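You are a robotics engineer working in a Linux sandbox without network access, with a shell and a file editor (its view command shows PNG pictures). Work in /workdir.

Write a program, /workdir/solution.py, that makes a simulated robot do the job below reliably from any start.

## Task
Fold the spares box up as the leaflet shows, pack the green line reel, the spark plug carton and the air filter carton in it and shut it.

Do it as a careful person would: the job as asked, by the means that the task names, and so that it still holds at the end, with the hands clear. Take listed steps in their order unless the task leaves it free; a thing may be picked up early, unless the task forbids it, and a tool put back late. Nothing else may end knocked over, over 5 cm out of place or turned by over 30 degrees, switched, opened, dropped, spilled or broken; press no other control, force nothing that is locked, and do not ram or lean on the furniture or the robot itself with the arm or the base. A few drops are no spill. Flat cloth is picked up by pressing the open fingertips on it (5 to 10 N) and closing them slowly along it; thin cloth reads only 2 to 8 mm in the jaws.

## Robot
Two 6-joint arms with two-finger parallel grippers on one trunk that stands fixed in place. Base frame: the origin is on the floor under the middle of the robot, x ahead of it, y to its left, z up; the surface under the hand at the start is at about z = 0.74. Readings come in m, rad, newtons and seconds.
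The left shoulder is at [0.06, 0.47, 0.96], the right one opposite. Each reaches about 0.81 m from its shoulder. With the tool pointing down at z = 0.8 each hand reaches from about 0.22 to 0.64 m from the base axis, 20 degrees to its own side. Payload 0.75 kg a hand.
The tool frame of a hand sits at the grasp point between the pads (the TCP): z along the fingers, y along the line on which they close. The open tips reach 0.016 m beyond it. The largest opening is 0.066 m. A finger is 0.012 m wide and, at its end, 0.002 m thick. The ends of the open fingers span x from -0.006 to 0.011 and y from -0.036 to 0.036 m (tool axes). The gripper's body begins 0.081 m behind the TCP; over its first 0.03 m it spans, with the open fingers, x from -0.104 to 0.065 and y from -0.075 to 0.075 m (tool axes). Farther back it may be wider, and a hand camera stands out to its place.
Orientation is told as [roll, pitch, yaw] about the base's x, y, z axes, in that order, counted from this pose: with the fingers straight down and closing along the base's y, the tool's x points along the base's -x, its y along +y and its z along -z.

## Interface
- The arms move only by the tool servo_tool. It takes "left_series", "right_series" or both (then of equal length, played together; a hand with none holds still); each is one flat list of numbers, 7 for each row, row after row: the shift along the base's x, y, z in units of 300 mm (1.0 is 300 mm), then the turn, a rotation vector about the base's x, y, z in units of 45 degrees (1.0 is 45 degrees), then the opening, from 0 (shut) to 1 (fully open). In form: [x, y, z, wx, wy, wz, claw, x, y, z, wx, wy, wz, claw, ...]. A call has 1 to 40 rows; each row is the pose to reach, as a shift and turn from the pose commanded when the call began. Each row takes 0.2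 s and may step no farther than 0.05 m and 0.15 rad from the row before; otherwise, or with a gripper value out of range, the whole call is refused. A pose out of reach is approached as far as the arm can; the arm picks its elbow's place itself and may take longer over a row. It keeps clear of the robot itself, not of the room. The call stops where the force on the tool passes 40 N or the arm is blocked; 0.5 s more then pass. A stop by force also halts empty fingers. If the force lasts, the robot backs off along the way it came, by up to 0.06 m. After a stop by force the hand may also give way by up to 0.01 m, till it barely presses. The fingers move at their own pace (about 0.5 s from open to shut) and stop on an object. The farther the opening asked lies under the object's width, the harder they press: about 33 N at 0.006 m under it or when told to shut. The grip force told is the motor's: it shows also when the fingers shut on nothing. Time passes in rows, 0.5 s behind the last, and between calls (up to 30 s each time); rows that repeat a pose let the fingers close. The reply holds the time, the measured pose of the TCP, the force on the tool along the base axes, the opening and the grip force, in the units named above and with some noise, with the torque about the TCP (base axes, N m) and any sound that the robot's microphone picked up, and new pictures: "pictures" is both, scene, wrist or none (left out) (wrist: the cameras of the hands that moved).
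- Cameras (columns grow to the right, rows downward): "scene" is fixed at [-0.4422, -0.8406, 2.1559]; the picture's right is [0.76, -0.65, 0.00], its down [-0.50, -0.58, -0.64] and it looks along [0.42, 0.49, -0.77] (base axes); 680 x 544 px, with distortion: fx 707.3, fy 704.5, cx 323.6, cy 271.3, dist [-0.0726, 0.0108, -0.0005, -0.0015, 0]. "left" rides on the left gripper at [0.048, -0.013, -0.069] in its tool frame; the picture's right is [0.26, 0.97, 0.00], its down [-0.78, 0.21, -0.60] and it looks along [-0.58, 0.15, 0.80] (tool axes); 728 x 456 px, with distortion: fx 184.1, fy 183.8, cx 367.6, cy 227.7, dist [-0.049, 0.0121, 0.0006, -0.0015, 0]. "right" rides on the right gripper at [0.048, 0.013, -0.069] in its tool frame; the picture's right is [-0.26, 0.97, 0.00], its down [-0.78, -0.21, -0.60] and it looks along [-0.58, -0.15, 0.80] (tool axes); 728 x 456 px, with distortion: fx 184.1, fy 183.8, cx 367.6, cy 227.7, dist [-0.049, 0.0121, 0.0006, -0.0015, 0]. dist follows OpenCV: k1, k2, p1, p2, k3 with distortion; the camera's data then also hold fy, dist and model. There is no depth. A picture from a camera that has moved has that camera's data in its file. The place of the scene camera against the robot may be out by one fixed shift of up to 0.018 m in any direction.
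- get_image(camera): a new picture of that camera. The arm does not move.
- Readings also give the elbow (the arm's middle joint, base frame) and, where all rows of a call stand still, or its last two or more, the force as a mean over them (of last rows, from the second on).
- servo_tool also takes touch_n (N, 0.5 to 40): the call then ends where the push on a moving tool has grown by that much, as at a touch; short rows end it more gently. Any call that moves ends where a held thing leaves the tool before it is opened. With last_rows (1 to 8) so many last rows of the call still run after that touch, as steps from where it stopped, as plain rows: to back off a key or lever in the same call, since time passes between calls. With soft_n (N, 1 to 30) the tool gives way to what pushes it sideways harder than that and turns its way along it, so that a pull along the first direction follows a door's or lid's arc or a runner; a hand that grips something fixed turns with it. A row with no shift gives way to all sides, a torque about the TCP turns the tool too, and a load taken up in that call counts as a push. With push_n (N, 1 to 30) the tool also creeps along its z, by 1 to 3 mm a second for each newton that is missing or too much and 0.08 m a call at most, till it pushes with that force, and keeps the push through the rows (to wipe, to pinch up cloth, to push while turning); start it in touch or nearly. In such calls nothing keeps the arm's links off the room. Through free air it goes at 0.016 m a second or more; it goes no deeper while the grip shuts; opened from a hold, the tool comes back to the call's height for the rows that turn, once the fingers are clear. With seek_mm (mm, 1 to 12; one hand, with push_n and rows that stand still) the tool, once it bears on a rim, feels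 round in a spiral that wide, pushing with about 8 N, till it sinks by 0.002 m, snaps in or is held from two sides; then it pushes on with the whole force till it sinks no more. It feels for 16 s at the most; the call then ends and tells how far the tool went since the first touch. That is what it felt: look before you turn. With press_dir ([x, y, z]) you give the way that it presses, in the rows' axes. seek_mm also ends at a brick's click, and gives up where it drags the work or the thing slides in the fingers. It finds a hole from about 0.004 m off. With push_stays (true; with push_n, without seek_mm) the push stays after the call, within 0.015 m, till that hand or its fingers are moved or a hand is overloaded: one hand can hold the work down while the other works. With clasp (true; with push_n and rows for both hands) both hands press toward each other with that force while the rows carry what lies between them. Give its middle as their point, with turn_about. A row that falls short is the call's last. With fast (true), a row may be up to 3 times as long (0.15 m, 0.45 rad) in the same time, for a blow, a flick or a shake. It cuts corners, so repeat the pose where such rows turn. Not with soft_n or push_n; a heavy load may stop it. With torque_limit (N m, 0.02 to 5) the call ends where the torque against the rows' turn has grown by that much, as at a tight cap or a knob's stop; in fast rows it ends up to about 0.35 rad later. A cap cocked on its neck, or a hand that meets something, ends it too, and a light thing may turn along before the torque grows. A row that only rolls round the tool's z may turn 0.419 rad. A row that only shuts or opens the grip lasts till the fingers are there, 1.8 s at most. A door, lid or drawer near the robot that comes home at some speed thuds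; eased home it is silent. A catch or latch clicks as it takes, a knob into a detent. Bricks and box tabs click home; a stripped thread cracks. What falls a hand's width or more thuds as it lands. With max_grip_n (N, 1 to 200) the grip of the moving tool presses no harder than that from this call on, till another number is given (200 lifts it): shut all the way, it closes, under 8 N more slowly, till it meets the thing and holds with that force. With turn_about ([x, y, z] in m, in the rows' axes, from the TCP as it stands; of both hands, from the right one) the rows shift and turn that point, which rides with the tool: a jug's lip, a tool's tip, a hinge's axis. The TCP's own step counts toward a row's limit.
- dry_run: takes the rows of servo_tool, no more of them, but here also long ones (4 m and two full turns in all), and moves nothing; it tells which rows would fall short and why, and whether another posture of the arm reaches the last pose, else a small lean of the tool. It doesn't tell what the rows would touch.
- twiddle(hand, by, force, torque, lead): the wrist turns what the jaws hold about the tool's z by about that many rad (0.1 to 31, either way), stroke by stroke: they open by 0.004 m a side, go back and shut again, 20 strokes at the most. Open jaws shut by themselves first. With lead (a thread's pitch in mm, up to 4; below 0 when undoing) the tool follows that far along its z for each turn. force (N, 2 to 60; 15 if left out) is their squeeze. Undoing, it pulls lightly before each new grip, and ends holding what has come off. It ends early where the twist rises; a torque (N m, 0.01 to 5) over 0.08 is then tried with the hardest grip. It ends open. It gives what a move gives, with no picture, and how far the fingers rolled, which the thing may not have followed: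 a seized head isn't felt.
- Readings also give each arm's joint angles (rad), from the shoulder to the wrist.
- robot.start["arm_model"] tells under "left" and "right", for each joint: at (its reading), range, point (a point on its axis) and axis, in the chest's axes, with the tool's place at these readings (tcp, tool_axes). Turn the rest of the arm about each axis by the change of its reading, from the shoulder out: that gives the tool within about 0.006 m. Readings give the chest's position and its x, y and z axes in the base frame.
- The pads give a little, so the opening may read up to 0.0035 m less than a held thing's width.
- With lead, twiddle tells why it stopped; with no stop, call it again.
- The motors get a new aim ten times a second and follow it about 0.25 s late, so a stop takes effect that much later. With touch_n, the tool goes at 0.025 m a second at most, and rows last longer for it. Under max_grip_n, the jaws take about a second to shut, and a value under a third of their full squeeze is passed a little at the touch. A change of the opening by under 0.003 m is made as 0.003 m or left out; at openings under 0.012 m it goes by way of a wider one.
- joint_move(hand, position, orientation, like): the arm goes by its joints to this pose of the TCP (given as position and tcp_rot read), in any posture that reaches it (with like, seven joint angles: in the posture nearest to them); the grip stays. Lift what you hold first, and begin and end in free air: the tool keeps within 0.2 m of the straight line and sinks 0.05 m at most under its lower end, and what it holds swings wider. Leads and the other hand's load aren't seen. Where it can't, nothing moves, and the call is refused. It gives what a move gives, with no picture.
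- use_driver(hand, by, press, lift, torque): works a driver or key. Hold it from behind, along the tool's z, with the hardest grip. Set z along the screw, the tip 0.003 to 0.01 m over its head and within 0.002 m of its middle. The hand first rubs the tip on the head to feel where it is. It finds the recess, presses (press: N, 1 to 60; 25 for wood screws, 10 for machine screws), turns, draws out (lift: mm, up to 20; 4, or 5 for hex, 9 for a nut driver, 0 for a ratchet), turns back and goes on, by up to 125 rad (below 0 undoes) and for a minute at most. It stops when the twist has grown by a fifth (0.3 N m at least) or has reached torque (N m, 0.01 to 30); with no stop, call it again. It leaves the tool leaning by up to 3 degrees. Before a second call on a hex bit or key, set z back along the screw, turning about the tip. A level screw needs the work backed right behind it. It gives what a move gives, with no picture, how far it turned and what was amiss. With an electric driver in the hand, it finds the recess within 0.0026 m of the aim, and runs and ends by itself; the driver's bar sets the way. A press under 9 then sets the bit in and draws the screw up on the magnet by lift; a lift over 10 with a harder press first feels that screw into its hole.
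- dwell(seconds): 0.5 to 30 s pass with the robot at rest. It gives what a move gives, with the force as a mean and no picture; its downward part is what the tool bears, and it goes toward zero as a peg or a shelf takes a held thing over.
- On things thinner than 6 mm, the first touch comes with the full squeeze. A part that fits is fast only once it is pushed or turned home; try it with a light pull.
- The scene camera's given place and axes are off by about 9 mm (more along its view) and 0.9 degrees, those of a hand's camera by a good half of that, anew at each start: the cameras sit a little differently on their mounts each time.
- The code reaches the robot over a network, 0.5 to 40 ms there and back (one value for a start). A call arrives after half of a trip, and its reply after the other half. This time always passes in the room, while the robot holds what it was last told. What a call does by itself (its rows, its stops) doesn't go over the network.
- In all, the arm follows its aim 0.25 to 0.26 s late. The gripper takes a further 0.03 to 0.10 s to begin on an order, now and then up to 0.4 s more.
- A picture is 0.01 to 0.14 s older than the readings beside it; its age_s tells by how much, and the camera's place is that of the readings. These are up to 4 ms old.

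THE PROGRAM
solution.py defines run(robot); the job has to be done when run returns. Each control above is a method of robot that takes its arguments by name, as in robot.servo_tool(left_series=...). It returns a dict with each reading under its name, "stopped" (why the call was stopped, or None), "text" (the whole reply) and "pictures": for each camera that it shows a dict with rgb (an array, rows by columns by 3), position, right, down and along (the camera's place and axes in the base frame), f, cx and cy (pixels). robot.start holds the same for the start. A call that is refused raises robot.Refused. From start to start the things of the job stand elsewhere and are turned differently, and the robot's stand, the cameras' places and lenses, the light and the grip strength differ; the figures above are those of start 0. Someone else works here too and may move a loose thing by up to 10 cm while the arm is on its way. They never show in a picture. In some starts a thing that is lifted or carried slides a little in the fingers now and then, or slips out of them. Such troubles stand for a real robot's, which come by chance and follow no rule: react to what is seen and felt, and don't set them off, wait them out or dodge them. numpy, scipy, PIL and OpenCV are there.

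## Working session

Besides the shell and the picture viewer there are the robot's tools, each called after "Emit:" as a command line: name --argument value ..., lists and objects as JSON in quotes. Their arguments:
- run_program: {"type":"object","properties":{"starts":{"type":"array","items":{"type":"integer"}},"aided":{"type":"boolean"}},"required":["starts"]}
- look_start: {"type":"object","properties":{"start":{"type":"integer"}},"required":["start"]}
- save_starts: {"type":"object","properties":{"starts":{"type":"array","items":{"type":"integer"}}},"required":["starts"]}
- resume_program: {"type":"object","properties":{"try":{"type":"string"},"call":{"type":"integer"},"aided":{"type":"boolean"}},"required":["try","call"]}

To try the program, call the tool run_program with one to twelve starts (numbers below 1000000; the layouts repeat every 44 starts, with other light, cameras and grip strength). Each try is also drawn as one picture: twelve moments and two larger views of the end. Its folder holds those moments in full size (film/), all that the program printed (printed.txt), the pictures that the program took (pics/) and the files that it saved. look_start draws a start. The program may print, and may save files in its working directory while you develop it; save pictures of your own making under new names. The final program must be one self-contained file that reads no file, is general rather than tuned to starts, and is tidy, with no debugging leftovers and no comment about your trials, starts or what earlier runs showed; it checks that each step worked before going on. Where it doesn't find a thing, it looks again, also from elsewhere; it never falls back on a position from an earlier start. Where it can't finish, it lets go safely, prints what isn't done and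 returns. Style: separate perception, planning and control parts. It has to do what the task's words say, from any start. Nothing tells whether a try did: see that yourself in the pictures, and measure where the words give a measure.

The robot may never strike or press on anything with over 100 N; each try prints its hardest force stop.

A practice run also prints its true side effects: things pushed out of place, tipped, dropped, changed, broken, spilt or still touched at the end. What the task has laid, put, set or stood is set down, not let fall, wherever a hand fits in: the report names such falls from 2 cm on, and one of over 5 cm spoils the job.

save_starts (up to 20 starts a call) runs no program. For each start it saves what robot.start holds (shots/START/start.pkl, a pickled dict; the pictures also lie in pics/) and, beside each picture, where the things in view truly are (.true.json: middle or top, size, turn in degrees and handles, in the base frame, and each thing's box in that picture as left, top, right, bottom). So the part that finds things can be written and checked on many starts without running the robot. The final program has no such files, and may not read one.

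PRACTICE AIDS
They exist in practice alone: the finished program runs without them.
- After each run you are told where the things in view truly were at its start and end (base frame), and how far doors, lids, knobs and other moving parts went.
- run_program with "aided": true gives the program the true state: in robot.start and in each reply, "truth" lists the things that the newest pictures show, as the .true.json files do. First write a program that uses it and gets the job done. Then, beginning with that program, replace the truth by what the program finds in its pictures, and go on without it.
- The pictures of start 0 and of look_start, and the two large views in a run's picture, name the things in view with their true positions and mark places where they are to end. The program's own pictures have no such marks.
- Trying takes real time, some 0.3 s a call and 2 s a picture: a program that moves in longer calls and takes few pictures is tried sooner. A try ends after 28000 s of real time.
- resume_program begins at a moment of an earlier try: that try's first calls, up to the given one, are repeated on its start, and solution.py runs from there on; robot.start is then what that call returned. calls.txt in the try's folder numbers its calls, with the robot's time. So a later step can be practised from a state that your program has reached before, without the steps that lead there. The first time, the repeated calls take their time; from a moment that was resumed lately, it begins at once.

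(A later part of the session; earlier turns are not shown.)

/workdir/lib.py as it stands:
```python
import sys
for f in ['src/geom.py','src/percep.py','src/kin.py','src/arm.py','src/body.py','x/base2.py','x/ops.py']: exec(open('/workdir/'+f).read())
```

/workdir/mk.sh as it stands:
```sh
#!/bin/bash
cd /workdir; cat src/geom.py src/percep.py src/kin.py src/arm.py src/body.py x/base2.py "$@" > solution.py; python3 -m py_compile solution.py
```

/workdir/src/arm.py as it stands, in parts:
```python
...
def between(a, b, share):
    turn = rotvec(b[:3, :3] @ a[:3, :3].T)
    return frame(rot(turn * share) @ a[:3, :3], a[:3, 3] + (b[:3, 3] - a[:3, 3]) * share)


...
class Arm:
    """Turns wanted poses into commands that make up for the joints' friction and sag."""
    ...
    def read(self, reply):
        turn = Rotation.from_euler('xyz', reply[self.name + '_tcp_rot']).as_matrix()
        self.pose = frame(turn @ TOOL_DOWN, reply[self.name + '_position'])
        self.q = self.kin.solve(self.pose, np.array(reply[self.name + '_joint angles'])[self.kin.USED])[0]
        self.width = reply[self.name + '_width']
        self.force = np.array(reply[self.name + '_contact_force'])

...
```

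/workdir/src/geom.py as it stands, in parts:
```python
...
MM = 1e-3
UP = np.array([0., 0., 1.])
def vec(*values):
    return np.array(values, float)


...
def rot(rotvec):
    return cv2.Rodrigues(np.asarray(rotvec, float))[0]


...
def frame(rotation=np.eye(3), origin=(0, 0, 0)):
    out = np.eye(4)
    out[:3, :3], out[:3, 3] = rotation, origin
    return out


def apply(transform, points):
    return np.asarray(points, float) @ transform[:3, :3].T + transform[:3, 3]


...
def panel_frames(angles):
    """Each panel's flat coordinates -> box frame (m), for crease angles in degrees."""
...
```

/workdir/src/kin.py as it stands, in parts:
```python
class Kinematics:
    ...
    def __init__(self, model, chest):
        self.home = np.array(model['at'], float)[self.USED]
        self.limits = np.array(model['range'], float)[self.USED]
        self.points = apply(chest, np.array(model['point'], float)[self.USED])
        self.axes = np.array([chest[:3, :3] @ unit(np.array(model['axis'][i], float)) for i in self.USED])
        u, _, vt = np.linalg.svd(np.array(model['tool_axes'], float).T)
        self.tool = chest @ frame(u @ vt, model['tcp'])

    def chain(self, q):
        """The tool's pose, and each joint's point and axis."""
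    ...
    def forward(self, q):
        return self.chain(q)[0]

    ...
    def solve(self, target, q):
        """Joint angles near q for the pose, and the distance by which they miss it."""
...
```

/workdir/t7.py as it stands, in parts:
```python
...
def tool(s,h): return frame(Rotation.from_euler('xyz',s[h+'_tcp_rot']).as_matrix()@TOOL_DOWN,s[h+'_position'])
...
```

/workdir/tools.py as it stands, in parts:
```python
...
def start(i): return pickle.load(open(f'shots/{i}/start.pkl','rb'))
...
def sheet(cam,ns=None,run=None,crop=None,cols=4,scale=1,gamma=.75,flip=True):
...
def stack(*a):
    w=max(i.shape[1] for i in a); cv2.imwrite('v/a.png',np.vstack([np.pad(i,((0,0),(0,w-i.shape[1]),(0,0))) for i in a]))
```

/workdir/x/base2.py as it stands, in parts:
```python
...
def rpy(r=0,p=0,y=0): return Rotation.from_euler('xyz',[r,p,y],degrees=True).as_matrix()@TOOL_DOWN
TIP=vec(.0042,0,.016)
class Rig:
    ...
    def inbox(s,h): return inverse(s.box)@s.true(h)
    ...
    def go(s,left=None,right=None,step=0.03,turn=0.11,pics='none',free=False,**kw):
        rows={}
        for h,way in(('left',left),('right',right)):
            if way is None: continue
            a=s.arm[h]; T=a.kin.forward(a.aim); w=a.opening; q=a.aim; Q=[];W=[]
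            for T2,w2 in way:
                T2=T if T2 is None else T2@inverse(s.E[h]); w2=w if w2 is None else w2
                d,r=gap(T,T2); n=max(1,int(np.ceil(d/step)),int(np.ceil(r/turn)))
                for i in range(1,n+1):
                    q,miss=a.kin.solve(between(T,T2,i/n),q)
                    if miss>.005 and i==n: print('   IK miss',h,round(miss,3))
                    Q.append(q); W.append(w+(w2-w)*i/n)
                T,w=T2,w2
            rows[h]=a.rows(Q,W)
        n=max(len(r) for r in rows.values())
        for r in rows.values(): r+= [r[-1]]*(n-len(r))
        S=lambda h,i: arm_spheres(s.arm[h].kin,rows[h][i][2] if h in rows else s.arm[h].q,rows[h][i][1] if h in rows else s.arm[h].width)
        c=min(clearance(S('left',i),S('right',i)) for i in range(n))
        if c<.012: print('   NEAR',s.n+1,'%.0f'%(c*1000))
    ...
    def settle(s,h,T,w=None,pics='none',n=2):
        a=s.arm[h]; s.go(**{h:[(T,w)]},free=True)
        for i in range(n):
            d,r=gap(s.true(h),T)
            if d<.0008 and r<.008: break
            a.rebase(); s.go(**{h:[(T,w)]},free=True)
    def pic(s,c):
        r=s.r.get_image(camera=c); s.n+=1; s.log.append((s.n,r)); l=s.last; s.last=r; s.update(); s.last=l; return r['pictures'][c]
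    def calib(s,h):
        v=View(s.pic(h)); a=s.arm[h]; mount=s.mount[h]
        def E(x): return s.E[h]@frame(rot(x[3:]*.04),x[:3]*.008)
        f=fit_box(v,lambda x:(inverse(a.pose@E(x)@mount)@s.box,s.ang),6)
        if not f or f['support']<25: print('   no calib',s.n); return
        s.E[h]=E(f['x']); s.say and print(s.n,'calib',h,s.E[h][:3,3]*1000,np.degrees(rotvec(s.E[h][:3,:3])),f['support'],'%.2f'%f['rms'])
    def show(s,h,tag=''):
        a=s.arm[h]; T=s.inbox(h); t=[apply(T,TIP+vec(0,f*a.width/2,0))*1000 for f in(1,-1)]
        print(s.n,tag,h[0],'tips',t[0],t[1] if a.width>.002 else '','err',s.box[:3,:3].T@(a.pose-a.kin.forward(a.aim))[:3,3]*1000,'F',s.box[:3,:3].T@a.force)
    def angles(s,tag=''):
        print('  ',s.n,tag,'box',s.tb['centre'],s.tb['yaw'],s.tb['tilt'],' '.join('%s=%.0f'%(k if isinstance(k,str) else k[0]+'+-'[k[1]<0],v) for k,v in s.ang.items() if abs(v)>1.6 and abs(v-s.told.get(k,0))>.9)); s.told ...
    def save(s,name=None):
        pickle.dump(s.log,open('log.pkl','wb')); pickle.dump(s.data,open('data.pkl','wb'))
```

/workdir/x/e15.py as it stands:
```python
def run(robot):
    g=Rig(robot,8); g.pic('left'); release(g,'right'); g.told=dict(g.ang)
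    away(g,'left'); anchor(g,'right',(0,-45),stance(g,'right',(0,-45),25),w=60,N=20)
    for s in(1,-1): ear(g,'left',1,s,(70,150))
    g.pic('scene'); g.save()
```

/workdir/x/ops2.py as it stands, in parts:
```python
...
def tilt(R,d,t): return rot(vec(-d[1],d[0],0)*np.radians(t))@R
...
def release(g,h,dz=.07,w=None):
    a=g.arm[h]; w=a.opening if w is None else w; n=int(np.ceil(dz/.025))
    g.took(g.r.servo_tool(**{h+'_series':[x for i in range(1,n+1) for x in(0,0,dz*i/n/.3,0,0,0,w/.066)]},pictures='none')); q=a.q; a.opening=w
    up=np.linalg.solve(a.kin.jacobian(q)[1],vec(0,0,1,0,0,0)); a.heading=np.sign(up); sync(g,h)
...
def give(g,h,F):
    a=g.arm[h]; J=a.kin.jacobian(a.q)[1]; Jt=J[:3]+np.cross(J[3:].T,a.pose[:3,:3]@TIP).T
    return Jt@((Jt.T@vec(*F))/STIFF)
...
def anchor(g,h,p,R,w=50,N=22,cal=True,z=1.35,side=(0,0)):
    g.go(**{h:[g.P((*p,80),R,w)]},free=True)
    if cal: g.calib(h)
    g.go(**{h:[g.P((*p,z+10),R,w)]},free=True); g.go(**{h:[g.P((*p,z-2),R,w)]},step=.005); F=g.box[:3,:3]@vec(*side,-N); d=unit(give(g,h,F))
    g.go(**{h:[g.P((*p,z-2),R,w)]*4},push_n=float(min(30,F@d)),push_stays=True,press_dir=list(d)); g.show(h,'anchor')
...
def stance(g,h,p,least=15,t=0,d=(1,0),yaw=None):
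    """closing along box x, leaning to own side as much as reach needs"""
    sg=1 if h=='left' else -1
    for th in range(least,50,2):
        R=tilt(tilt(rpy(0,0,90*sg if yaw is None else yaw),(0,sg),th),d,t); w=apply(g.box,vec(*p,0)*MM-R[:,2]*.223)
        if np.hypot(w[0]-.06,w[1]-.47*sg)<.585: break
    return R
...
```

```bash
cd /workdir; cat src/percep.py; echo -----; cat tools.py; ls runs/046_start8 runs/046_start8/film v; cat shots/8/pics/000_scene.true.json | head -c 5000
```

```text
class View:
    """One picture, undistorted, with colour cues."""

    def __init__(self, picture):
        self.K = np.array([[picture['f'], 0, picture['cx']], [0, picture['fy'], picture['cy']], [0, 0, 1.]])
        axes = np.array([picture['right'], picture['down'], picture['along']], float).T
        u, _, vt = np.linalg.svd(axes)
        self.pose = frame(u @ vt, picture['position'])
        self.rgb = cv2.undistort(np.ascontiguousarray(picture['rgb']), self.K, np.array(picture['dist'], float))
        self.size = self.rgb.shape[:2]
        self.colour = cv2.GaussianBlur(self.rgb.astype(np.float32), (0, 0), 0.7)

    def project(self, points):
        depth = np.maximum(points[..., 2:], 1e-3)
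        return points[..., :2] / depth * self.K[[0, 1], [0, 1]] + self.K[:2, 2]

    def ray(self, pixels):
        xy = (np.asarray(pixels, float) - self.K[:2, 2]) / self.K[[0, 1], [0, 1]]
        return np.concatenate([xy, np.ones_like(xy[..., :1])], -1)

    def sample(self, pixels, image=None):
        pixels = np.asarray(pixels, np.float32)
        return cv2.remap(self.colour if image is None else image, pixels[..., 0], pixels[..., 1], cv2.INTER_LINEAR)

    def inside(self, pixels, margin=0):
        return np.all((pixels >= margin) & (pixels < vec(*self.size[::-1]) - 1 - margin), -1)


def warmth(colour):
    """Above 0 on card, below 0 on the green table."""
    return (colour[..., 0] - colour[..., 1]) / (colour[..., 1] + 25)


def outline_samples(spacing=4.):
    """Points along every panel's outline (flat, m) with the outline's direction and panel index."""
    points, along, owner = [], [], []
    for index, (_, _, _, outline) in enumerate(PANELS.values()):
        corners = np.array(outline, float)
        for a, b in zip(corners, np.roll(corners, -1, 0)):
            count = int(np.linalg.norm(b - a) / spacing)
            for k in range(count):
                points.append([*(a + (b - a) * (k + .5) / count), 0])
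                along.append([*unit(b - a), 0])
                owner.append(index)
    return np.array(points) * MM, np.array(along), np.array(owner)


OUTLINE = outline_samples()


def fill(mask, view, polygon, value=1):
    """Draws a polygon given in camera coordinates, clipped in front of the lens."""
    near, kept = 0.012, []
    for a, b in zip(polygon, np.roll(polygon, -1, 0)):
        if a[2] >= near:
            kept.append(a)
        if (a[2] >= near) != (b[2] >= near):
            kept.append(a + (b - a) * (near - a[2]) / (b[2] - a[2]))
    if len(kept) > 2:
        cv2.fillPoly(mask, [np.round(view.project(np.array(kept)) * 8).astype(np.int32)], value, shift=3)


def card_mask(view, box_in_camera, angles):
    mask = np.zeros(view.size, np.uint8)
    for name, place in panel_frames(angles).items():
        outline = np.array(PANELS[name][3], float)
        for height in (-CARD / 2, 0, CARD / 2):
            fill(mask, view, apply(box_in_camera @ place, np.c_[outline, np.full(len(outline), height)] * MM))
    return mask


def place_points(box_in_camera, angles, points, owner):
    frames = np.array([box_in_camera @ f for f in panel_frames(angles).values()])[owner]
    return np.einsum('nij,nj->ni', frames[:, :3, :3], points) + frames[:, :3, 3]


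def silhouette(view, box_in_camera, angles):
    """Model points on the card's outer contour, with their pixels and outward image normals."""
    points, along, owner = OUTLINE
    mid = place_points(box_in_camera, angles, points, owner)
    pixels = view.project(mid)
    tangent = view.project(place_points(box_in_camera, angles, points + along * 1e-4, owner)) - pixels
    normal = tangent[:, ::-1] * (1, -1) / (np.linalg.norm(tangent, axis=1, keepdims=True) + 1e-9)
    inward = np.c_[-along[:, 1], along[:, 0], along[:, 2]]
    body = view.project(place_points(box_in_camera, angles, points + inward * 1e-3, owner)) - pixels
    normal *= -np.sign(np.sum(body * normal, 1, keepdims=True))
    lift = view.project(place_points(box_in_camera, angles, points + UP * CARD * MM / 2, owner)) - pixels
    face = np.sign(np.sum(lift * normal, 1, keepdims=True))
    points, pixels = points + face * UP * CARD * MM / 2, pixels + face * lift
    keep = view.inside(pixels, 5) & (mid[:, 2] > 0.02)
    if keep.any():
        mask = card_mask(view, box_in_camera, angles).astype(np.float32)
        keep &= view.sample(pixels[:, None] + normal[:, None] * vec(2.5, 4)[:, None], mask).max(1) < 0.3
    return points[keep], owner[keep], pixels[keep], normal[keep]


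def find_card_edges(view, pixels, normal, reach):
    """Offset along each normal of the nearest card-to-table border, and whether one was found."""
    steps = np.arange(-reach - 4, reach + 4.1, 0.5)
    colour = view.sample(pixels[:, None] + normal[:, None] * steps[:, None])
    warm, light = warmth(colour), colour[..., 1]
    red = colour[..., 0] - colour[..., 1]
    inner, outer = slice(2, -14), slice(14, -2)
    good = ((warm[:, inner] > -0.005) & (warm[:, outer] < -0.06) & (light[:, inner] > 45) & (light[:, outer] > 35)
            & (colour[:, inner, 0] > 1.12 * colour[:, inner, 2]))
    middle = (red[:, inner] + red[:, outer]) / 2
    before, after = red[:, 8:-8] - middle, red[:, 9:-7] - middle
    good &= (before >= 0) & (after < 0)
    offset = steps[8:-8] + 0.5 * before / np.maximum(before - after, 1e-3)
    best = np.argmin(np.where(good, np.abs(offset), 1e3), 1)
    rows = np.arange(len(best))
    return offset[rows, best], good[rows, best]


def robust_step(residual, jacobian, scale, prior_residual):
    """One reweighted Gauss-Newton step; parameters are in units of their prior spread."""
    weight = np.ones(len(residual))
    for _ in range(6):
        normal = (jacobian.T * weight) @ jacobian / scale ** 2 + np.eye(jacobian.shape[1])
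        step = np.linalg.solve(normal, (jacobian.T * weight) @ residual / scale ** 2 - prior_residual)
        weight = 1 / (1 + ((residual - jacobian @ step) / (0.6 * scale)) ** 2) ** 1.5
    return step, np.linalg.inv(normal)


def fit_box(view, model, count, reaches=(24, 16, 10, 6, 4, 3, 2)):
    """Fits model(parameters) -> (box in camera, crease angles) to the card's contour in the picture."""
    x = np.zeros(count)
    for reach in reaches:
        box, angles = model(x)
        points, owner, pixels, normal = silhouette(view, box, angles)
        if len(points) < 8:
            return None
        offset, found = find_card_edges(view, pixels, normal, reach)
        points, owner, pixels, normal, offset = (a[found] for a in (points, owner, pixels, normal, offset))
        if len(points) < 8:
            return None
        start = view.project(place_points(box, angles, points, owner))
        jacobian = np.stack([np.sum((view.project(place_points(*model(x + d), points, owner)) - start) * normal, 1)
                             for d in np.eye(count) * 1e-3], 1) / 1e-3
        step, spread = robust_step(offset, jacobian, max(1., reach / 3), x)
        x = x + step
    misfit = np.abs(offset - jacobian @ step)
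    return dict(x=x, spread=spread, support=int((misfit < 1).sum()), rms=float(np.sqrt(np.mean(misfit ** 2))),
                pixels=pixels + normal * offset[:, None], owner=owner[misfit < 1])


# The fingers' outlines as the hand's camera sees them, in mm (tool x, outward from the pad, tool z):
# first the finger on the camera's side, then the other one.
FINGER_OUTLINES = np.array([[(15.4, 8.7, -10), (9.5, 0, 15.4), (-0.9, -0.1, 15.4), (-7.2, 1.4, -10)],
                            [(14.9, 8.3, -10), (9.3, -0.6, 15.4), (-0.9, -0.5, 15.4), (-8.2, 0.7, -10)]])


def finger_samples(camera_side, width):
    """Points along both outlines (tool frame), their directions, and which finger they are on."""
    points, along = [], []
    for side, outline in zip((camera_side, -camera_side), FINGER_OUTLINES):
        corners = (outline * MM + (0, width / 2, 0)) * (1, side, 1)
        for a, b, shares in zip(corners, corners[1:], (np.linspace(0, .9, 10), np.linspace(.2, .8, 6),
                                                       np.linspace(.1, 1, 10))):
            points += [a + (b - a) * share for share in shares]
            along += [unit(b - a)] * len(shares)
    return np.array(points), np.array(along), np.repeat([0, 1], len(points) // 2)


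def find_finger_edges(view, pixels, normal, reach):
    steps = np.arange(-reach - 3, reach + 3.1, 0.5)
    light = view.sample(pixels[:, None] + normal[:, None] * steps[:, None]).max(-1)
    inner, outer = light[:, :-12], light[:, 12:]
    before, after = light[:, 6:-6] - (inner + outer) / 2, light[:, 7:-5] - (inner + outer) / 2
    good = (inner < 75) & (outer > 1.5 * inner + 20) & (before <= 0) & (after > 0)
    offset = steps[6:-6] + 0.5 * before / np.minimum(before - after, -1e-3)
    best = np.argmin(np.where(good, np.abs(offset), 1e3), 1)
    rows = np.arange(len(best))
    return offset[rows, best], good[rows, best]


def fit_mount(view, mount, width):
    """Corrects the camera's place on the tool by where the open fingers show; also gives the share that fits."""
    points, along, finger = finger_samples(np.sign(mount[1, 3]), width)

    def moved(x):
        return frame(mount[:3, :3] @ rot(x[3:] * 0.01), mount[:3, 3] + x[:3] * 4 * MM)

    def seen(x, points):
        return view.project(apply(inverse(moved(x)), points))

    x = np.zeros(6)
    for reach in (24, 16, 10, 6, 3, 2, 2):
        pixels = seen(x, points)
        tangent = seen(x, points + along * 1e-4) - pixels
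        normal = tangent[:, ::-1] * (1, -1) / np.linalg.norm(tangent, axis=1, keepdims=True)
        middle = np.array([pixels[finger == k].mean(0) for k in (0, 1)])[finger]
        normal *= np.sign(np.sum((pixels - middle) * normal, 1, keepdims=True))
        offset, found = find_finger_edges(view, pixels, normal, reach)
        jacobian = np.stack([np.sum((seen(x + d, points) - pixels) * normal, 1) for d in np.eye(6) * 1e-3], 1) / 1e-3
        step, _ = robust_step(offset[found], jacobian[found], max(0.7, reach / 3), x)
        x = x + step
    return moved(x), np.mean(found & (np.abs(offset - jacobian @ step) < 0.7))
-----
import cv2, numpy as np, json, glob, pickle
def grid(ims, cols, scale=1.0):
    h=max(i.shape[0] for i in ims); w=max(i.shape[1] for i in ims)
    rows=(len(ims)+cols-1)//cols
    out=np.zeros((rows*h,cols*w,3),np.uint8)
    for k,i in enumerate(ims):
        if i.ndim==2: i=cv2.cvtColor(i,cv2.COLOR_GRAY2BGR)
        out[(k//cols)*h:(k//cols)*h+i.shape[0],(k%cols)*w:(k%cols)*w+i.shape[1]]=i
    if scale!=1: out=cv2.resize(out,None,fx=scale,fy=scale,interpolation=cv2.INTER_AREA if scale<1 else cv2.INTER_CUBIC)
    return out
def project(cam,P):
    P=np.asarray(P,float); Rm=np.array([cam['right'],cam['down'],cam['along']],float)
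    q=(P-np.array(cam['position']))@Rm.T
    x=q[...,0]/q[...,2]; y=q[...,1]/q[...,2]; k1,k2,p1,p2,k3=cam['dist']; r=x*x+y*y
    s=1+k1*r+k2*r*r+k3*r**3
    return np.stack([cam['f']*(x*s+2*p1*x*y+p2*(r+2*x*x))+cam['cx'],cam['fy']*(y*s+p1*(r+2*y*y)+2*p2*x*y)+cam['cy']],-1)
def truth(i):
    th={}
    for c in ['scene','left','right']:
        for t in json.load(open(f'shots/{i}/pics/000_{c}.true.json'))['things']: th[t['name']]=t
    return th
def start(i): return pickle.load(open(f'shots/{i}/start.pkl','rb'))
def lastrun(k=-1): return sorted(glob.glob('runs/*'))[k]
def sheet(cam,ns=None,run=None,crop=None,cols=4,scale=1,gamma=.75,flip=True):
    L=pickle.load(open((run or lastrun())+'/log.pkl','rb')); ims=[]
    for n,r in L:
        if cam in r['pictures'] and (ns is None or n in ns):
            im=r['pictures'][cam]['rgb'][...,::-1]
            if cam!='scene' and flip: im=im[::-1,::-1]
            if crop: im=im[crop[1]:crop[3],crop[0]:crop[2]]
            im=cv2.resize((255*(im/255.)**gamma).astype(np.uint8),None,fx=scale,fy=scale,interpolation=cv2.INTER_CUBIC if scale>1 else cv2.INTER_AREA)
            cv2.putText(im,str(n),(4,18),0,.6,(0,0,255),2); ims.append(im)
    return grid(ims,min(cols,len(ims)))
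def stack(*a):
    w=max(i.shape[1] for i in a); cv2.imwrite('v/a.png',np.vstack([np.pad(i,((0,0),(0,w-i.shape[1]),(0,0))) for i in a]))
runs/046_start8:
calls.txt
data.pkl
film
film.png
log.pkl
pics
printed.txt
solution.py

runs/046_start8/film:
00_202s.png
01_214s.png
02_226s.png
03_239s.png
04_252s.png
05_265s.png
06_296s.png
07_315s.png
08_332s.png
09_350s.png
10_352s.png
11_352s.png

v:
a.png
b.png
c.png
d.png
{"time_s": 0.0, "things": [{"name": "spares box", "centre": [0.425, -0.163, 0.741], "size": [0.163, 0.143, 0.003], "yaw": -169.0, "tilt": 0, "foot_top_z": [0.74, 0.743], "box": [267, 287, 401, 373]}, {"name": "green line reel", "centre": [0.348, 0.196, 0.749], "size": [0.048, 0.048, 0.018], "yaw": -109.0, "tilt": 0, "foot_top_z": [0.74, 0.758], "box": [247, 198, 272, 218]}, {"name": "spares box inside", "top": [0.425, -0.165, 0.743], "size": [0.136, 0.106], "yaw": -169.0}, {"name": "spark plug carton", "centre": [0.446, 0.175, 0.749], "size": [0.066, 0.019, 0.019], "yaw": -116.0, "tilt": 0, "foot_top_z": [0.74, 0.759], "box": [301, 196, 320, 222]}, {"name": "air filter carton", "centre": [0.539, 0.202, 0.748], "size": [0.05, 0.038, 0.017], "yaw": -74.0, "tilt": 0, "foot_top_z": [0.74, 0.757], "box": [340, 188, 367, 210]}, {"name": "spares box inner wall", "centre": [0.397, -0.02, 0.741], "handles": [[0.394, -0.007, 0.741]], "moves": "turns", "axis": [0.98, 0.19, 0.0], "pivot": [0.401, -0.042, 0.741], "now": 0.0, "shut_open": [90.0, 0.0], "box": [254, 257, 348, 290]}, {"name": "spares box right side", "centre": [0.323, -0.183, 0.741], "moves": "turns", "axis": [-0.19, 0.98, 0.0], "pivot": [0.345, -0.179, 0.741], "now": 0.0, "shut_open": [90.0, 0.0], "box": [240, 311, 296, 380]}, {"name": "spares box right front ear", "centre": [0.304, -0.088, 0.741], "handles":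 [[0.304, -0.066, 0.741]], "moves": "turns", "axis": [0.98, 0.19, 0.0], "pivot": [0.309, -0.116, 0.741], "now": -0.0, "shut_open": [90.0, 0.0], "box": [235, 290, 266, 317]}, {"name": "spares box wall top", "centre": [0.402, -0.045, 0.741], "moves": "turns", "axis": [0.98, 0.19, 0.0], "pivot": [0.403, -0.049, 0.741], "now": -0.0, "shut_open": [90.0, 0.0], "box": [260, 270, 349, 292]}, {"name": "spares box front wall", "centre": [0.407, -0.071, 0.741], "moves": "turns", "axis": [0.98, 0.19, 0.0], "pivot": [0.411, -0.093, 0.741], "now": -0.0, "shut_open": [90.0, 0.0], "box": [259, 271, 362, 310]}, {"name": "spares box right back ear", "centre": [0.341, -0.275, 0.741], "handles": [[0.349, -0.293, 0.741]], "moves": "turns", "axis": [-0.98, -0.19, 0.0], "pivot": [0.335, -0.25, 0.741], "now": 0.0, "shut_open": [90.0, 0.0], "box": [267, 371, 307, 405]}, {"name": "spares box left front ear", "centre": [0.509, -0.048, 0.741], "handles": [[0.495, -0.028, 0.741]], "moves": "turns", "axis": [0.98, 0.19, 0.0], "pivot": [0.515, -0.076, 0.741], "now": -0.0, "shut_open": [90.0, 0.0], "box": [350, 264, 386, 288]}, {"name": "spares box back wall", "centre": [0.443, -0.256, 0.741], "moves": "turns", "axis": [-0.98, -0.19, 0.0], "pivot": [0.439, -0.234, 0.741], "now": -0.0, "shut_open": [90.0, 0.0], "box": [297, 343, 416, 396]}, {"name": "spares box left side", "centre": [0.527, -0.143, 0.741], "moves": "turns", "axis": [0.19, -0.98, 0.0], "pivot": [0.505, -0.148, 0.741], "now": 0.0, "shut_open": [90.0, 0.0], "box": [363, 282, 427, 343]}, {"name": "spares box right lid wing", "centre": [0.369, -0.364, 0.741], "handles": [[0.359, -0.376, 0.741]], "moves": "turns", "axis": [-0.19, 0.98, 0.0], "pivot": [0.385, -0.358, 0.741], "now": 0.0, "shut_open": [90.0, 0.0], "box": [297, 397, 347, 470]}, {"name":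 "spares box left back ear", "centre": [0.545, -0.235, 0.741], "handles": [[0.54, -0.256, 0.741]], "moves": "turns", "axis": [-0.98, -0.19, 0.0], "pivot": [0.541, -0.21, 0.741], "now": 0.0, "shut_open": [90.0, 0.0], "box": [402, 335, 437, 365]}]}
```

View /workdir/start0/pics/000_scene.png

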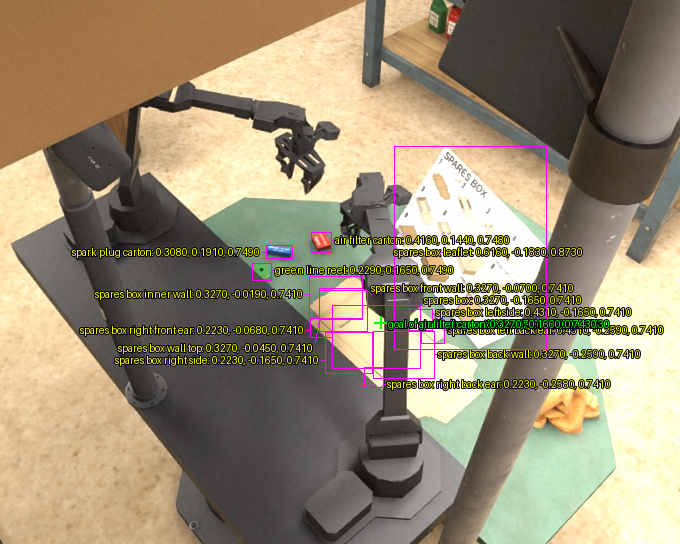

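```bash
cd /workdir; python3 - <<'E'
import re
s=open('src/kin.py').read()
s+='''
    def posture(self, target, q):
        """Like solve, for a pose that may be turned far about the fingers' axis."""
        across = target[:3, :3].T @ self.forward(q)[:3, :3]
        roll = np.arctan2(across[1, 0] - across[0, 1], across[0, 0] + across[1, 1]) - self.roll_sense * q[5]
        q = self.solve(target @ frame(rot(UP * roll)), np.r_[q[:5], 0])[0]
        q[5] = (q[5] - self.roll_sense * roll + np.pi) % (2 * np.pi) - np.pi
        return self.solve(target, np.clip(q, *self.limits.T))
'''
s=s.replace("""model['tcp'])
""","""model['tcp'])
        self.roll_sense = np.sign(self.axes[5] @ self.tool[:3, 2])
""")
open('src/kin.py','w').write(s)
s=open('x/base2.py').read()
s=s.replace("""                for i in range(1,n+1):
                    q,miss=a.kin.solve(between(T,T2,i/n),q)
""","""                if r>.8:
                    q0=q; q1=a.kin.posture(T2,q)[0]; n=max(n,int(np.ceil((np.abs(q1-q0)[5]+.5*np.abs(q1-q0)[:5].max())/turn)))
                for i in range(1,n+1):
                    Ti=between(T,T2,i/n)
                    if r>.8: Ti[:3,:3]=a.kin.forward(q0+(q1-q0)*i/n)[:3,:3]
                    q,miss=a.kin.solve(Ti,q)
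""")
open('x/base2.py','w').write(s)
E
cat > t13.py <<'E'
exec(open('lib.py').read()); exec(open('x/ops2.py').read())
import tools
s0=tools.start(8)
for h in('left','right'):
    a=Arm(h,s0); print(a.kin.roll_sense)
    for yaw in(-220,-180,-120,-90,0,90,120,180):
        T=frame(tilt(rpy(0,0,yaw),(0,1),15),(.4,.0,.8)); q,m=a.kin.posture(T,a.q); print(h,yaw,np.degrees(q),'%.4f'%m)
E
python3 t13.py; sed -i 's#x/ops.py#x/ops2.py#' lib.py; ./mk.sh x/ops2.py x/e15.py
```

```text
-1.0
left -220 [  50.9   48.6   65.1   11.5   55.  -174.8] 0.0000
left -180 [  50.9   48.6   65.1   11.4   55.1 -134.8] 0.0000
left -120 [ 50.9  48.6  65.1  11.4  55.1 -74.8] 0.0000
left -90 [ 50.9  48.6  65.1  11.4  55.1 -44.8] 0.0000
left 0 [50.9 48.6 65.1 11.5 55.1 45.2] 0.0000
left 90 [ 50.9  48.6  65.1  11.5  55.1 135.2] 0.0000
left 120 [ 50.9  48.6  65.1  11.5  55.  165.2] 0.0000
left 180 [  50.9   48.6   65.1   11.4   55.1 -134.8] 0.0000
1.0
right -220 [ 56.9  70.    2.8  -8.4 109.7 -85. ] 0.0264
right -180 [  56.9   70.     2.8   -8.4  109.7 -125. ] 0.0261
right -120 [ 56.9  70.    2.8  -8.4 109.7 174.5] 0.0269
right -90 [ 56.9  70.    2.8  -8.4 109.7 145. ] 0.0263
right 0 [ 56.9  70.    2.8  -8.3 109.7  55. ] 0.0272
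right 90 [ 56.9  70.    2.8  -8.4 109.7 -35. ] 0.0269
right 120 [ 56.9  70.    2.8  -8.4 109.7 -65. ] 0.0266
right 180 [  56.9   70.     2.8   -8.4  109.7 -125. ] 0.0261
```

Emit:
resume_program --try "046_start8" --call 291 --aided true

```text
start 8: the program ran to its end; ended at 408 s after 32 calls; force stops 0; side effects: spares box is still touched; picture: runs/048_start8/film.png
truly, at the start (base frame, m): spares box middle [0.425, -0.163, 0.741], turned -169.0 degrees; green line reel middle [0.348, 0.196, 0.749], turned -109.0 degrees; spares box inside top [0.425, -0.165, 0.743], turned -169.0 degrees; spark plug carton middle [0.446, 0.175, 0.749], turned -116.0 degrees; air filter carton middle [0.539, 0.202, 0.748], turned -74.0 degrees; spares box inner wall middle [0.397, -0.02, 0.741], turned to 0.0 degrees (shut 90.0, open 0.0); spares box right side middle [0.323, -0.183, 0.741], turned to 0.0 degrees (shut 90.0, open 0.0); spares box right front ear middle [0.304, -0.088, 0.741], turned to -0.0 degrees (shut 90.0, open 0.0); spares box wall top middle [0.402, -0.045, 0.741], turned to -0.0 degrees (shut 90.0, open 0.0); spares box front wall middle [0.407, -0.071, 0.741], turned to -0.0 degrees (shut 90.0, open 0.0); spares box right back ear middle [0.341, -0.275, 0.741], turned to 0.0 degrees (shut 90.0, open 0.0); spares box left front ear middle [0.509, -0.048, 0.741], turned to -0.0 degrees (shut 90.0, open 0.0); spares box back wall middle [0.443, -0.256, 0.741], turned to -0.0 degrees (shut 90.0, open 0.0); spares box left side middle [0.527, -0.143, 0.741], turned to 0.0 degrees (shut 90.0, open 0.0); spares box right lid wing middle [0.369, -0.364, 0.741], turned to 0.0 degrees (shut 90.0, open 0.0); spares box left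 back ear middle [0.545, -0.235, 0.741], turned to 0.0 degrees (shut 90.0, open 0.0)
truly, at the end (base frame, m): spares box middle [0.369, 0.025, 0.741], turned 172.0 degrees; green line reel middle [0.268, 0.31, 0.749], turned -109.0 degrees; spares box inside top [0.369, 0.024, 0.743], turned 172.0 degrees; spark plug carton middle [0.343, 0.301, 0.749], turned -89.0 degrees; air filter carton middle [0.42, 0.288, 0.748], turned -89.0 degrees; spares box back wall middle [0.356, -0.068, 0.741], turned to 0.0 degrees (shut 90.0, open 0.0); spares box right front ear middle [0.324, 0.102, 0.767], turned to 86.3 degrees (shut 90.0, open 0.0); spares box left back ear middle [0.444, -0.079, 0.763], turned to -7.4 degrees (shut 90.0, open 0.0); spares box right back ear middle [0.268, -0.055, 0.763], turned to -12.1 degrees (shut 90.0, open 0.0); spares box left side middle [0.453, 0.014, 0.764], turned to 81.5 degrees (shut 90.0, open 0.0); spares box right side middle [0.286, 0.037, 0.764], turned to 84.1 degrees (shut 90.0, open 0.0); spares box front wall middle [0.382, 0.119, 0.742], turned to 0.1 degrees (shut 90.0, open 0.0); spares box lid middle [0.344, -0.156, 0.742], turned to -0.0 degrees (shut 90.0, open 0.0); spares box wall top middle [0.385, 0.144, 0.742], turned to 0.6 degrees (shut 90.0, open 0.0); spares box inner wall middle [0.389, 0.17, 0.742], turned to 0.9 degrees (shut 90.0, open 0.0); spares box left front ear middle [0.435, 0.088, 0.768], turned to 84.1 degrees (shut 90.0, open 0.0)
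truly, parts that move: spares box inner wall turns from 90 (shut) to 0 (open) degrees: 0 at the start, 0 to 0.9 on the way, 0.9 at the end; spares box right side turns from 90 (shut) to 0 (open) degrees: 0 at the start, 0 to 86.1 on the way, 84.1 at the end; spares box right front ear turns from 90 (shut) to 0 (open) degrees: -0 at the start, -1.5 to 149.4 on the way, 86.3 at the end; spares box wall top turns from 90 (shut) to 0 (open) degrees: -0 at the start, -0 to 0.6 on the way, 0.6 at the end; spares box front wall turns from 90 (shut) to 0 (open) degrees: -0 at the start, -0 to 0.2 on the way, 0.1 at the end; spares box right back ear turns from 90 (shut) to 0 (open) degrees: 0 at the start, -12.2 to 0 on the way, -12.1 at the end; spares box left front ear turns from 90 (shut) to 0 (open) degrees: -0 at the start, -0.6 to 145.6 on the way, 84.1 at the end; spares box back wall turns from 90 (shut) to 0 (open) degrees: -0 at the start, -0 to 0.1 on the way, 0 at the end
11 anchor r tips [ 34.2 -41.5   6. ] [-26.  -41.1   5. ] err [3.8 3.2 5.5] F [ 0.5 -1.2 16.7]
18  l tips [51.7 78.5 27.8] [51.  76.5 27.9] err [-0.7 -2.  -0.3] F [-6.4  4.6  1. ]
   18 e70 w 2.1 box [0.37, 0.024, 0.741] 171.0 0 side+=82 front ear+=70 wing+=101
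19  l tips [65.6 35.5 26.2] [67.6 34.2 26. ] err [-1.7 -2.8 -0.5] F [-7.   5.8  2.4]
   19 e150 w 2.3 box [0.37, 0.025, 0.741] 172.0 0 side+=78 front ear+=145
   20 set box [0.369, 0.025, 0.741] 172.0 0 side+=82 front ear+=84
27  l tips [-49.9  78.5  29.2] [-49.1  76.5  29.3] err [ 3.7 -2.   1.2] F [0.3 1.6 1.4]
   27 e70 w 2.1 box [0.369, 0.025, 0.741] 172.0 0 front ear-=67
28  l tips [-65.   31.3  28.8] [-67.2  30.   28.5] err [ 1.4 -8.8  2. ] F [ 1.7 -4.6 -1.1]
   28 e150 w 2.5 box [0.369, 0.025, 0.741] 172.0 0 front ear-=149 side-=81
   29 set box [0.369, 0.025, 0.741] 172.0 0 front ear-=86 side-=84
```

```bash
cd /workdir
cat >> x/ops2.py <<'E'

def lift_front(g,h,F=13,top=1.15):
    d=vec(0,-1); R=tilt(rpy(0,0,0),d,-12); f=-1 if (R[:2,1]@d)>0 else 1; w=66
    def P(v,z,F=0,N=0):
        T,ww=g.P((0,v,z),R,w,f); T[:3,3]+=give(g,h,g.box[:3,:3]@vec(*d*F,-N)); return T,ww
    g.go(**{h:[P(165,60)]},free=True); L=45
    for k in range(4):
        g.calib(h); _,c,z0=apply(panel_frames(g.ang)['inner'],vec(0,.165,0))*1000; a0=np.arcsin(np.clip(z0/L,0,1)); g.angles('edge %.1f %.1f'%(c,z0))
        if z0>7: return c,z0
        g.settle(h,*P(c+5,8+z0))
        g.go(**{h:[P(c+4,-4.5)]},step=.004); zt=max(-4.,apply(g.inbox(h),TIP+vec(0,f*w*MM/2,0))[2]*1000); Fk=F+3*k
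        g.go(**{h:[P(c-2,zt-1,3)]*3+[P(c-4,zt,Fk,4)]*3},step=.008); g.show(h,'pre')
        g.go(**{h:[P(120+L*np.cos(a)-4,L*np.sin(a)-z0+zt,Fk) for a in np.arange(a0+.07,top,.07)]},step=.008,pics='wrist'); g.angles('top')
        g.go(**{h:[P(169,L*.85+3),P(169,60)]},step=.015)
    g.save(); raise SystemExit
def roll(g,h,c,z0):
    def P(v,z,lean,w=0): return g.P((0,v,z),tilt(rpy(0,0,0),(0,1),lean),w,-1)
    g.go(**{h:[P(c+10,50,30)]},free=True); low=max(0,z0-12); g.settle(h,*P(c+6,low+1,30))
    way=[P(c-8,low+1,30)]+[P(71.6+r*np.cos(a),r*np.sin(a),30-12*a/1.57) for a,r in zip(np.linspace(.15,1.57,10),np.linspace(78,72,10))]
    g.go(**{h:way},step=.01,pics='wrist'); g.show(h); g.angles('up')
    def Q(phi,r,lean,out):
        v,z=68+r*np.cos(np.radians(phi)),45+r*np.sin(np.radians(phi)); return P(v,z,lean,max(0,(out-v)/np.cos(np.radians(lean))))
    for way in([Q(100,28,18,0),Q(115,30,18,70),Q(130,31,18,78),Q(145,32,18,82)],[Q(160,33,18,83),Q(175,33,17,83),Q(190,33,15,81)],[Q(205,33,12,79),Q(220,33,8,77),Q(235,33,4,76)],[Q(248,33,0,75),Q(256,33,0,74)]):
        g.go(**{h:way},step=.006,pics='wrist'); g.show(h); g.angles()
    g.arm[h].opening=0; g.go(**{h:[(None,0)]*6},max_grip_n=20,pics='wrist'); g.show(h); g.angles('squeezed')
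    g.go(**{h:[(None,.03)]*3+[g.P((0,68,80),rpy(0,0,0),30)]},max_grip_n=200,pics='wrist'); g.angles('set')
E
cat > x/e16.py <<'E'
def run(robot):
    g=Rig(robot,8); g.pic('left'); release(g,'right'); g.told=dict(g.ang)
    g.go(left=[g.P((0,130,90),rpy(0,0,0),66)]); g.pic('left')
    anchor(g,'right',(0,-45),stance(g,'right',(0,-45),25),w=60,N=26,side=(0,5))
    roll(g,'left',*lift_front(g,'left'))
    g.pic('scene'); g.save()
E
./mk.sh x/ops2.py x/e16.py; tail -3 runs/048_start8/calls.txt
```

```text
321 404.5 s dwell
322 408.0 s servo_tool
323 408.0 s get_image
```

Emit:
resume_program --try "048_start8" --call 322 --aided true

```text
start 8: the program ran to its end; ended at 448 s after 34 calls; force stops 0; side effects: spares box is still touched; picture: runs/049_start8/film.png
truly, at the start (base frame, m): spares box middle [0.425, -0.163, 0.741], turned -169.0 degrees; green line reel middle [0.348, 0.196, 0.749], turned -109.0 degrees; spares box inside top [0.425, -0.165, 0.743], turned -169.0 degrees; spark plug carton middle [0.446, 0.175, 0.749], turned -116.0 degrees; air filter carton middle [0.539, 0.202, 0.748], turned -74.0 degrees; spares box inner wall middle [0.397, -0.02, 0.741], turned to 0.0 degrees (shut 90.0, open 0.0); spares box right side middle [0.323, -0.183, 0.741], turned to 0.0 degrees (shut 90.0, open 0.0); spares box right front ear middle [0.304, -0.088, 0.741], turned to -0.0 degrees (shut 90.0, open 0.0); spares box wall top middle [0.402, -0.045, 0.741], turned to -0.0 degrees (shut 90.0, open 0.0); spares box front wall middle [0.407, -0.071, 0.741], turned to -0.0 degrees (shut 90.0, open 0.0); spares box right back ear middle [0.341, -0.275, 0.741], turned to 0.0 degrees (shut 90.0, open 0.0); spares box left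 front ear middle [0.509, -0.048, 0.741], turned to -0.0 degrees (shut 90.0, open 0.0); spares box back wall middle [0.443, -0.256, 0.741], turned to -0.0 degrees (shut 90.0, open 0.0); spares box left side middle [0.527, -0.143, 0.741], turned to 0.0 degrees (shut 90.0, open 0.0); spares box right lid wing middle [0.369, -0.364, 0.741], turned to 0.0 degrees (shut 90.0, open 0.0); spares box left back ear middle [0.545, -0.235, 0.741], turned to 0.0 degrees (shut 90.0, open 0.0)
truly, at the end (base frame, m): spares box middle [0.371, 0.029, 0.741], turned 172.0 degrees; green line reel middle [0.268, 0.31, 0.749], turned -109.0 degrees; spares box inside top [0.371, 0.028, 0.743], turned 172.0 degrees; spark plug carton middle [0.343, 0.301, 0.749], turned -89.0 degrees; air filter carton middle [0.42, 0.288, 0.748], turned -89.0 degrees; spares box inner wall middle [0.383, 0.115, 0.797], turned to 68.7 degrees (shut 90.0, open 0.0); spares box back wall middle [0.358, -0.064, 0.742], turned to 0.0 degrees (shut 90.0, open 0.0); spares box wall top middle [0.385, 0.13, 0.779], turned to 18.9 degrees (shut 90.0, open 0.0); spares box front wall middle [0.383, 0.114, 0.759], turned to 50.4 degrees (shut 90.0, open 0.0); spares box right front ear middle [0.326, 0.106, 0.766], turned to 86.4 degrees (shut 90.0, open 0.0); spares box left front ear middle [0.436, 0.092, 0.767], turned to 84.2 degrees (shut 90.0, open 0.0); spares box left back ear middle [0.445, -0.075, 0.763], turned to -7.4 degrees (shut 90.0, open 0.0); spares box right back ear middle [0.271, -0.051, 0.763], turned to -12.1 degrees (shut 90.0, open 0.0); spares box right side middle [0.289, 0.041, 0.764], turned to 84.9 degrees (shut 90.0, open 0.0); spares box left side middle [0.455, 0.018, 0.764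], turned to 83.5 degrees (shut 90.0, open 0.0); spares box lid middle [0.346, -0.152, 0.742], turned to -0.0 degrees (shut 90.0, open 0.0)
truly, parts that move: spares box inner wall turns from 90 (shut) to 0 (open) degrees: 0 at the start, 0 to 124.3 on the way, 68.7 at the end; spares box right side turns from 90 (shut) to 0 (open) degrees: 0 at the start, 0 to 86.8 on the way, 84.9 at the end; spares box right front ear turns from 90 (shut) to 0 (open) degrees: -0 at the start, -1.5 to 149.4 on the way, 86.4 at the end; spares box wall top turns from 90 (shut) to 0 (open) degrees: -0 at the start, -0 to 41.4 on the way, 18.9 at the end; spares box front wall turns from 90 (shut) to 0 (open) degrees: -0 at the start, -0 to 90.5 on the way, 50.4 at the end; spares box right back ear turns from 90 (shut) to 0 (open) degrees: 0 at the start, -12.2 to 0 on the way, -12.1 at the end; spares box left front ear turns from 90 (shut) to 0 (open) degrees: -0 at the start, -0.6 to 145.6 on the way, 84.2 at the end; spares box back wall turns from 90 (shut) to 0 (open) degrees: -0 at the start, -0 to 0.1 on the way, 0 at the end
12 anchor r tips [ 32.9 -41.4   4.2] [-27.7 -40.4   3.3] err [2.3 3.5 4.1] F [ 0.1 -3.1 19. ]
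   14 edge 165.0 1.3 box [0.371, 0.028, 0.741] 172.0 0 
19 pre l tips [  2.2 163.2   1.8] [ 4.6 98.6 14.4] err [13.9 27.2 -2.2] F [-2.9 14.8  5. ]
   20 top box [0.371, 0.028, 0.741] 172.0 0 top=3 inner=27
   22 edge 159.5 21.0 box [0.371, 0.028, 0.741] 172.0 0 
27  l tips [ 3.1 77.  71.8]  err [ 3.   6.4 -0.2] F [-2.8  5.3  2.7]
   27 up box [0.371, 0.029, 0.741] 172.0 0 front=54 top=16 inner=59
28  l tips [ 2.1 84.5 51.4] [ 2.7 44.5 64.9] err [2.4 2.8 1.3] F [0.6 0.2 5. ]
   28  box [0.371, 0.029, 0.741] 172.0 0 front ear-=88 front=79 inner=65 front ear+=87
29  l tips [ 2.4 82.  28.8] [ 2.8 35.5 41.8] err [2.5 0.7 2.1] F [-2.4  2.5  4.7]
   29  box [0.371, 0.029, 0.741] 172.0 0 front ear-=89 front=86 inner=95 front ear+=89
30  l tips [ 3.  69.5 26. ] [ 3.1 42.  28.5] err [ 2.9 -6.4 10.2] F [-2.2  2.  11.4]
   30  box [0.371, 0.029, 0.741] 172.0 0 front ear-=91 side+=84 front=90 top=21 inner=116 front ear+=90
   NEAR 31 9
31  l tips [ 3.4 69.1 25.8] [ 3.4 47.2 26.5] err [ 3.1 -8.4 13.2] F [ 0.4 -2.8 14.6]
   31  box [0.371, 0.029, 0.741] 172.0 0 front ear-=90 side+=85 side-=85 top=29 inner=119 front ear+=90
   NEAR 32 10
32  l tips [ 3.4 69.  22.4] [ 3.4 55.1 22.7] err [ 3.2 -4.6  9.6] F [-0.7  0.1 12.6]
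   32 squeezed box [0.371, 0.029, 0.741] 172.0 0 side+=87 side-=87 front=90 top=41 inner=124
   NEAR 33 10
   33 set box [0.371, 0.029, 0.741] 172.0 0 front ear-=86 side+=84 side-=85 front=50 top=19 inner=69 front ear+=84
```

```bash
cd /workdir; python3 -c "
from tools import *
stack(sheet('left',[27,28,29,30,32,33],crop=(184,60,544,400),cols=3,scale=1.1))"
```

```text
(no output)
```

View /workdir/v/a.png

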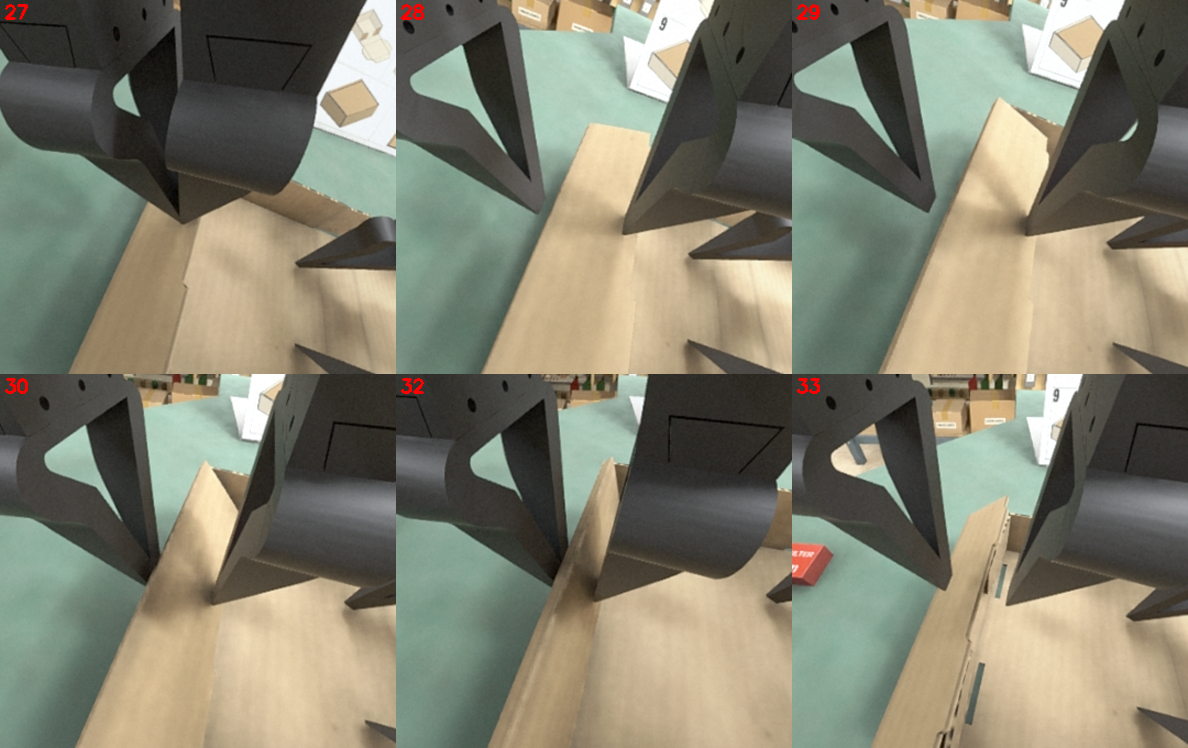

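```bash
cd /workdir; cat >> x/ops2.py <<'E'

SHAPES=[(0,3,27),(30,8,40),(60,14,50),(80,16,62),(86,17,80),(88,18,95),(90,21,110),(90,29,119)]
def roll2(g,h,first,grip=200):
    def P(v,z,lean,w=0): return g.P((0,v,z),tilt(rpy(0,0,0),(0,1),lean),w,-1)
    def Q(shape,s,lean,out,off=0):
        _,v,z=apply(panel_frames(dict(zip(('front','top','inner'),shape)))['inner'],vec(0,123.5+s,-1.35-off)*MM)*1000
        return P(v,z,lean,max(0,(out-v)/np.cos(np.radians(lean))))
    now=[g.ang[k] for k in('front','top','inner')]
    if first: 
        way=[Q(SHAPES[1],22,27,0),Q(SHAPES[2],22,22,0)]
    else:
        g.go(**{h:[P(115,85,20)]},free=True); g.calib(h); way=[Q(now,20,20,0,10),Q(now,20,20,0),Q((70,19,72),21,18,0)]
    way+=[Q(SHAPES[3],22,18,78),Q(SHAPES[4],24,18,83),Q(SHAPES[5],26,16,83),Q(SHAPES[6],28,10,80),Q(SHAPES[7],30,4,77)]
    g.go(**{h:way},step=.006,pics='wrist'); g.show(h); g.angles()
    g.arm[h].opening=0; g.go(**{h:[(None,0)]*10},max_grip_n=grip,pics='wrist'); g.show(h); g.angles('squeezed')
    for k in range(2):
        w=g.arm[h].width*1000+6; g.arm[h].opening=w*MM
        g.go(**{h:[g.P((0,76,20),rpy(0,0,0),w,1)]*2+[g.P((0,76,8),rpy(0,0,0),w,1)]},step=.005,pics='wrist'); g.show(h); g.angles('lower')
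        g.arm[h].opening=0; g.go(**{h:[(None,0)]*10},pics='wrist'); g.show(h); g.angles('squeezed %.1f'%g.last[h+'_grasp_force'])
    g.go(**{h:[(None,.03)]*3+[g.P((0,68,80),rpy(0,0,0),30)]},max_grip_n=200,pics='wrist'); g.angles('set')
E
cat > x/e16.py <<'E'
def run(robot):
    g=Rig(robot,8); g.pic('left'); release(g,'right'); g.told=dict(g.ang)
    anchor(g,'right',(0,-52),stance(g,'right',(0,-52),28),w=60,N=20,side=(0,0))
    roll2(g,'left',False)
    g.pic('scene'); g.save()
E
./mk.sh x/ops2.py x/e16.py; tail -3 runs/049_start8/calls.txt
```

```text
354 445.8 s servo_tool
355 448.1 s servo_tool
356 448.1 s get_image
```

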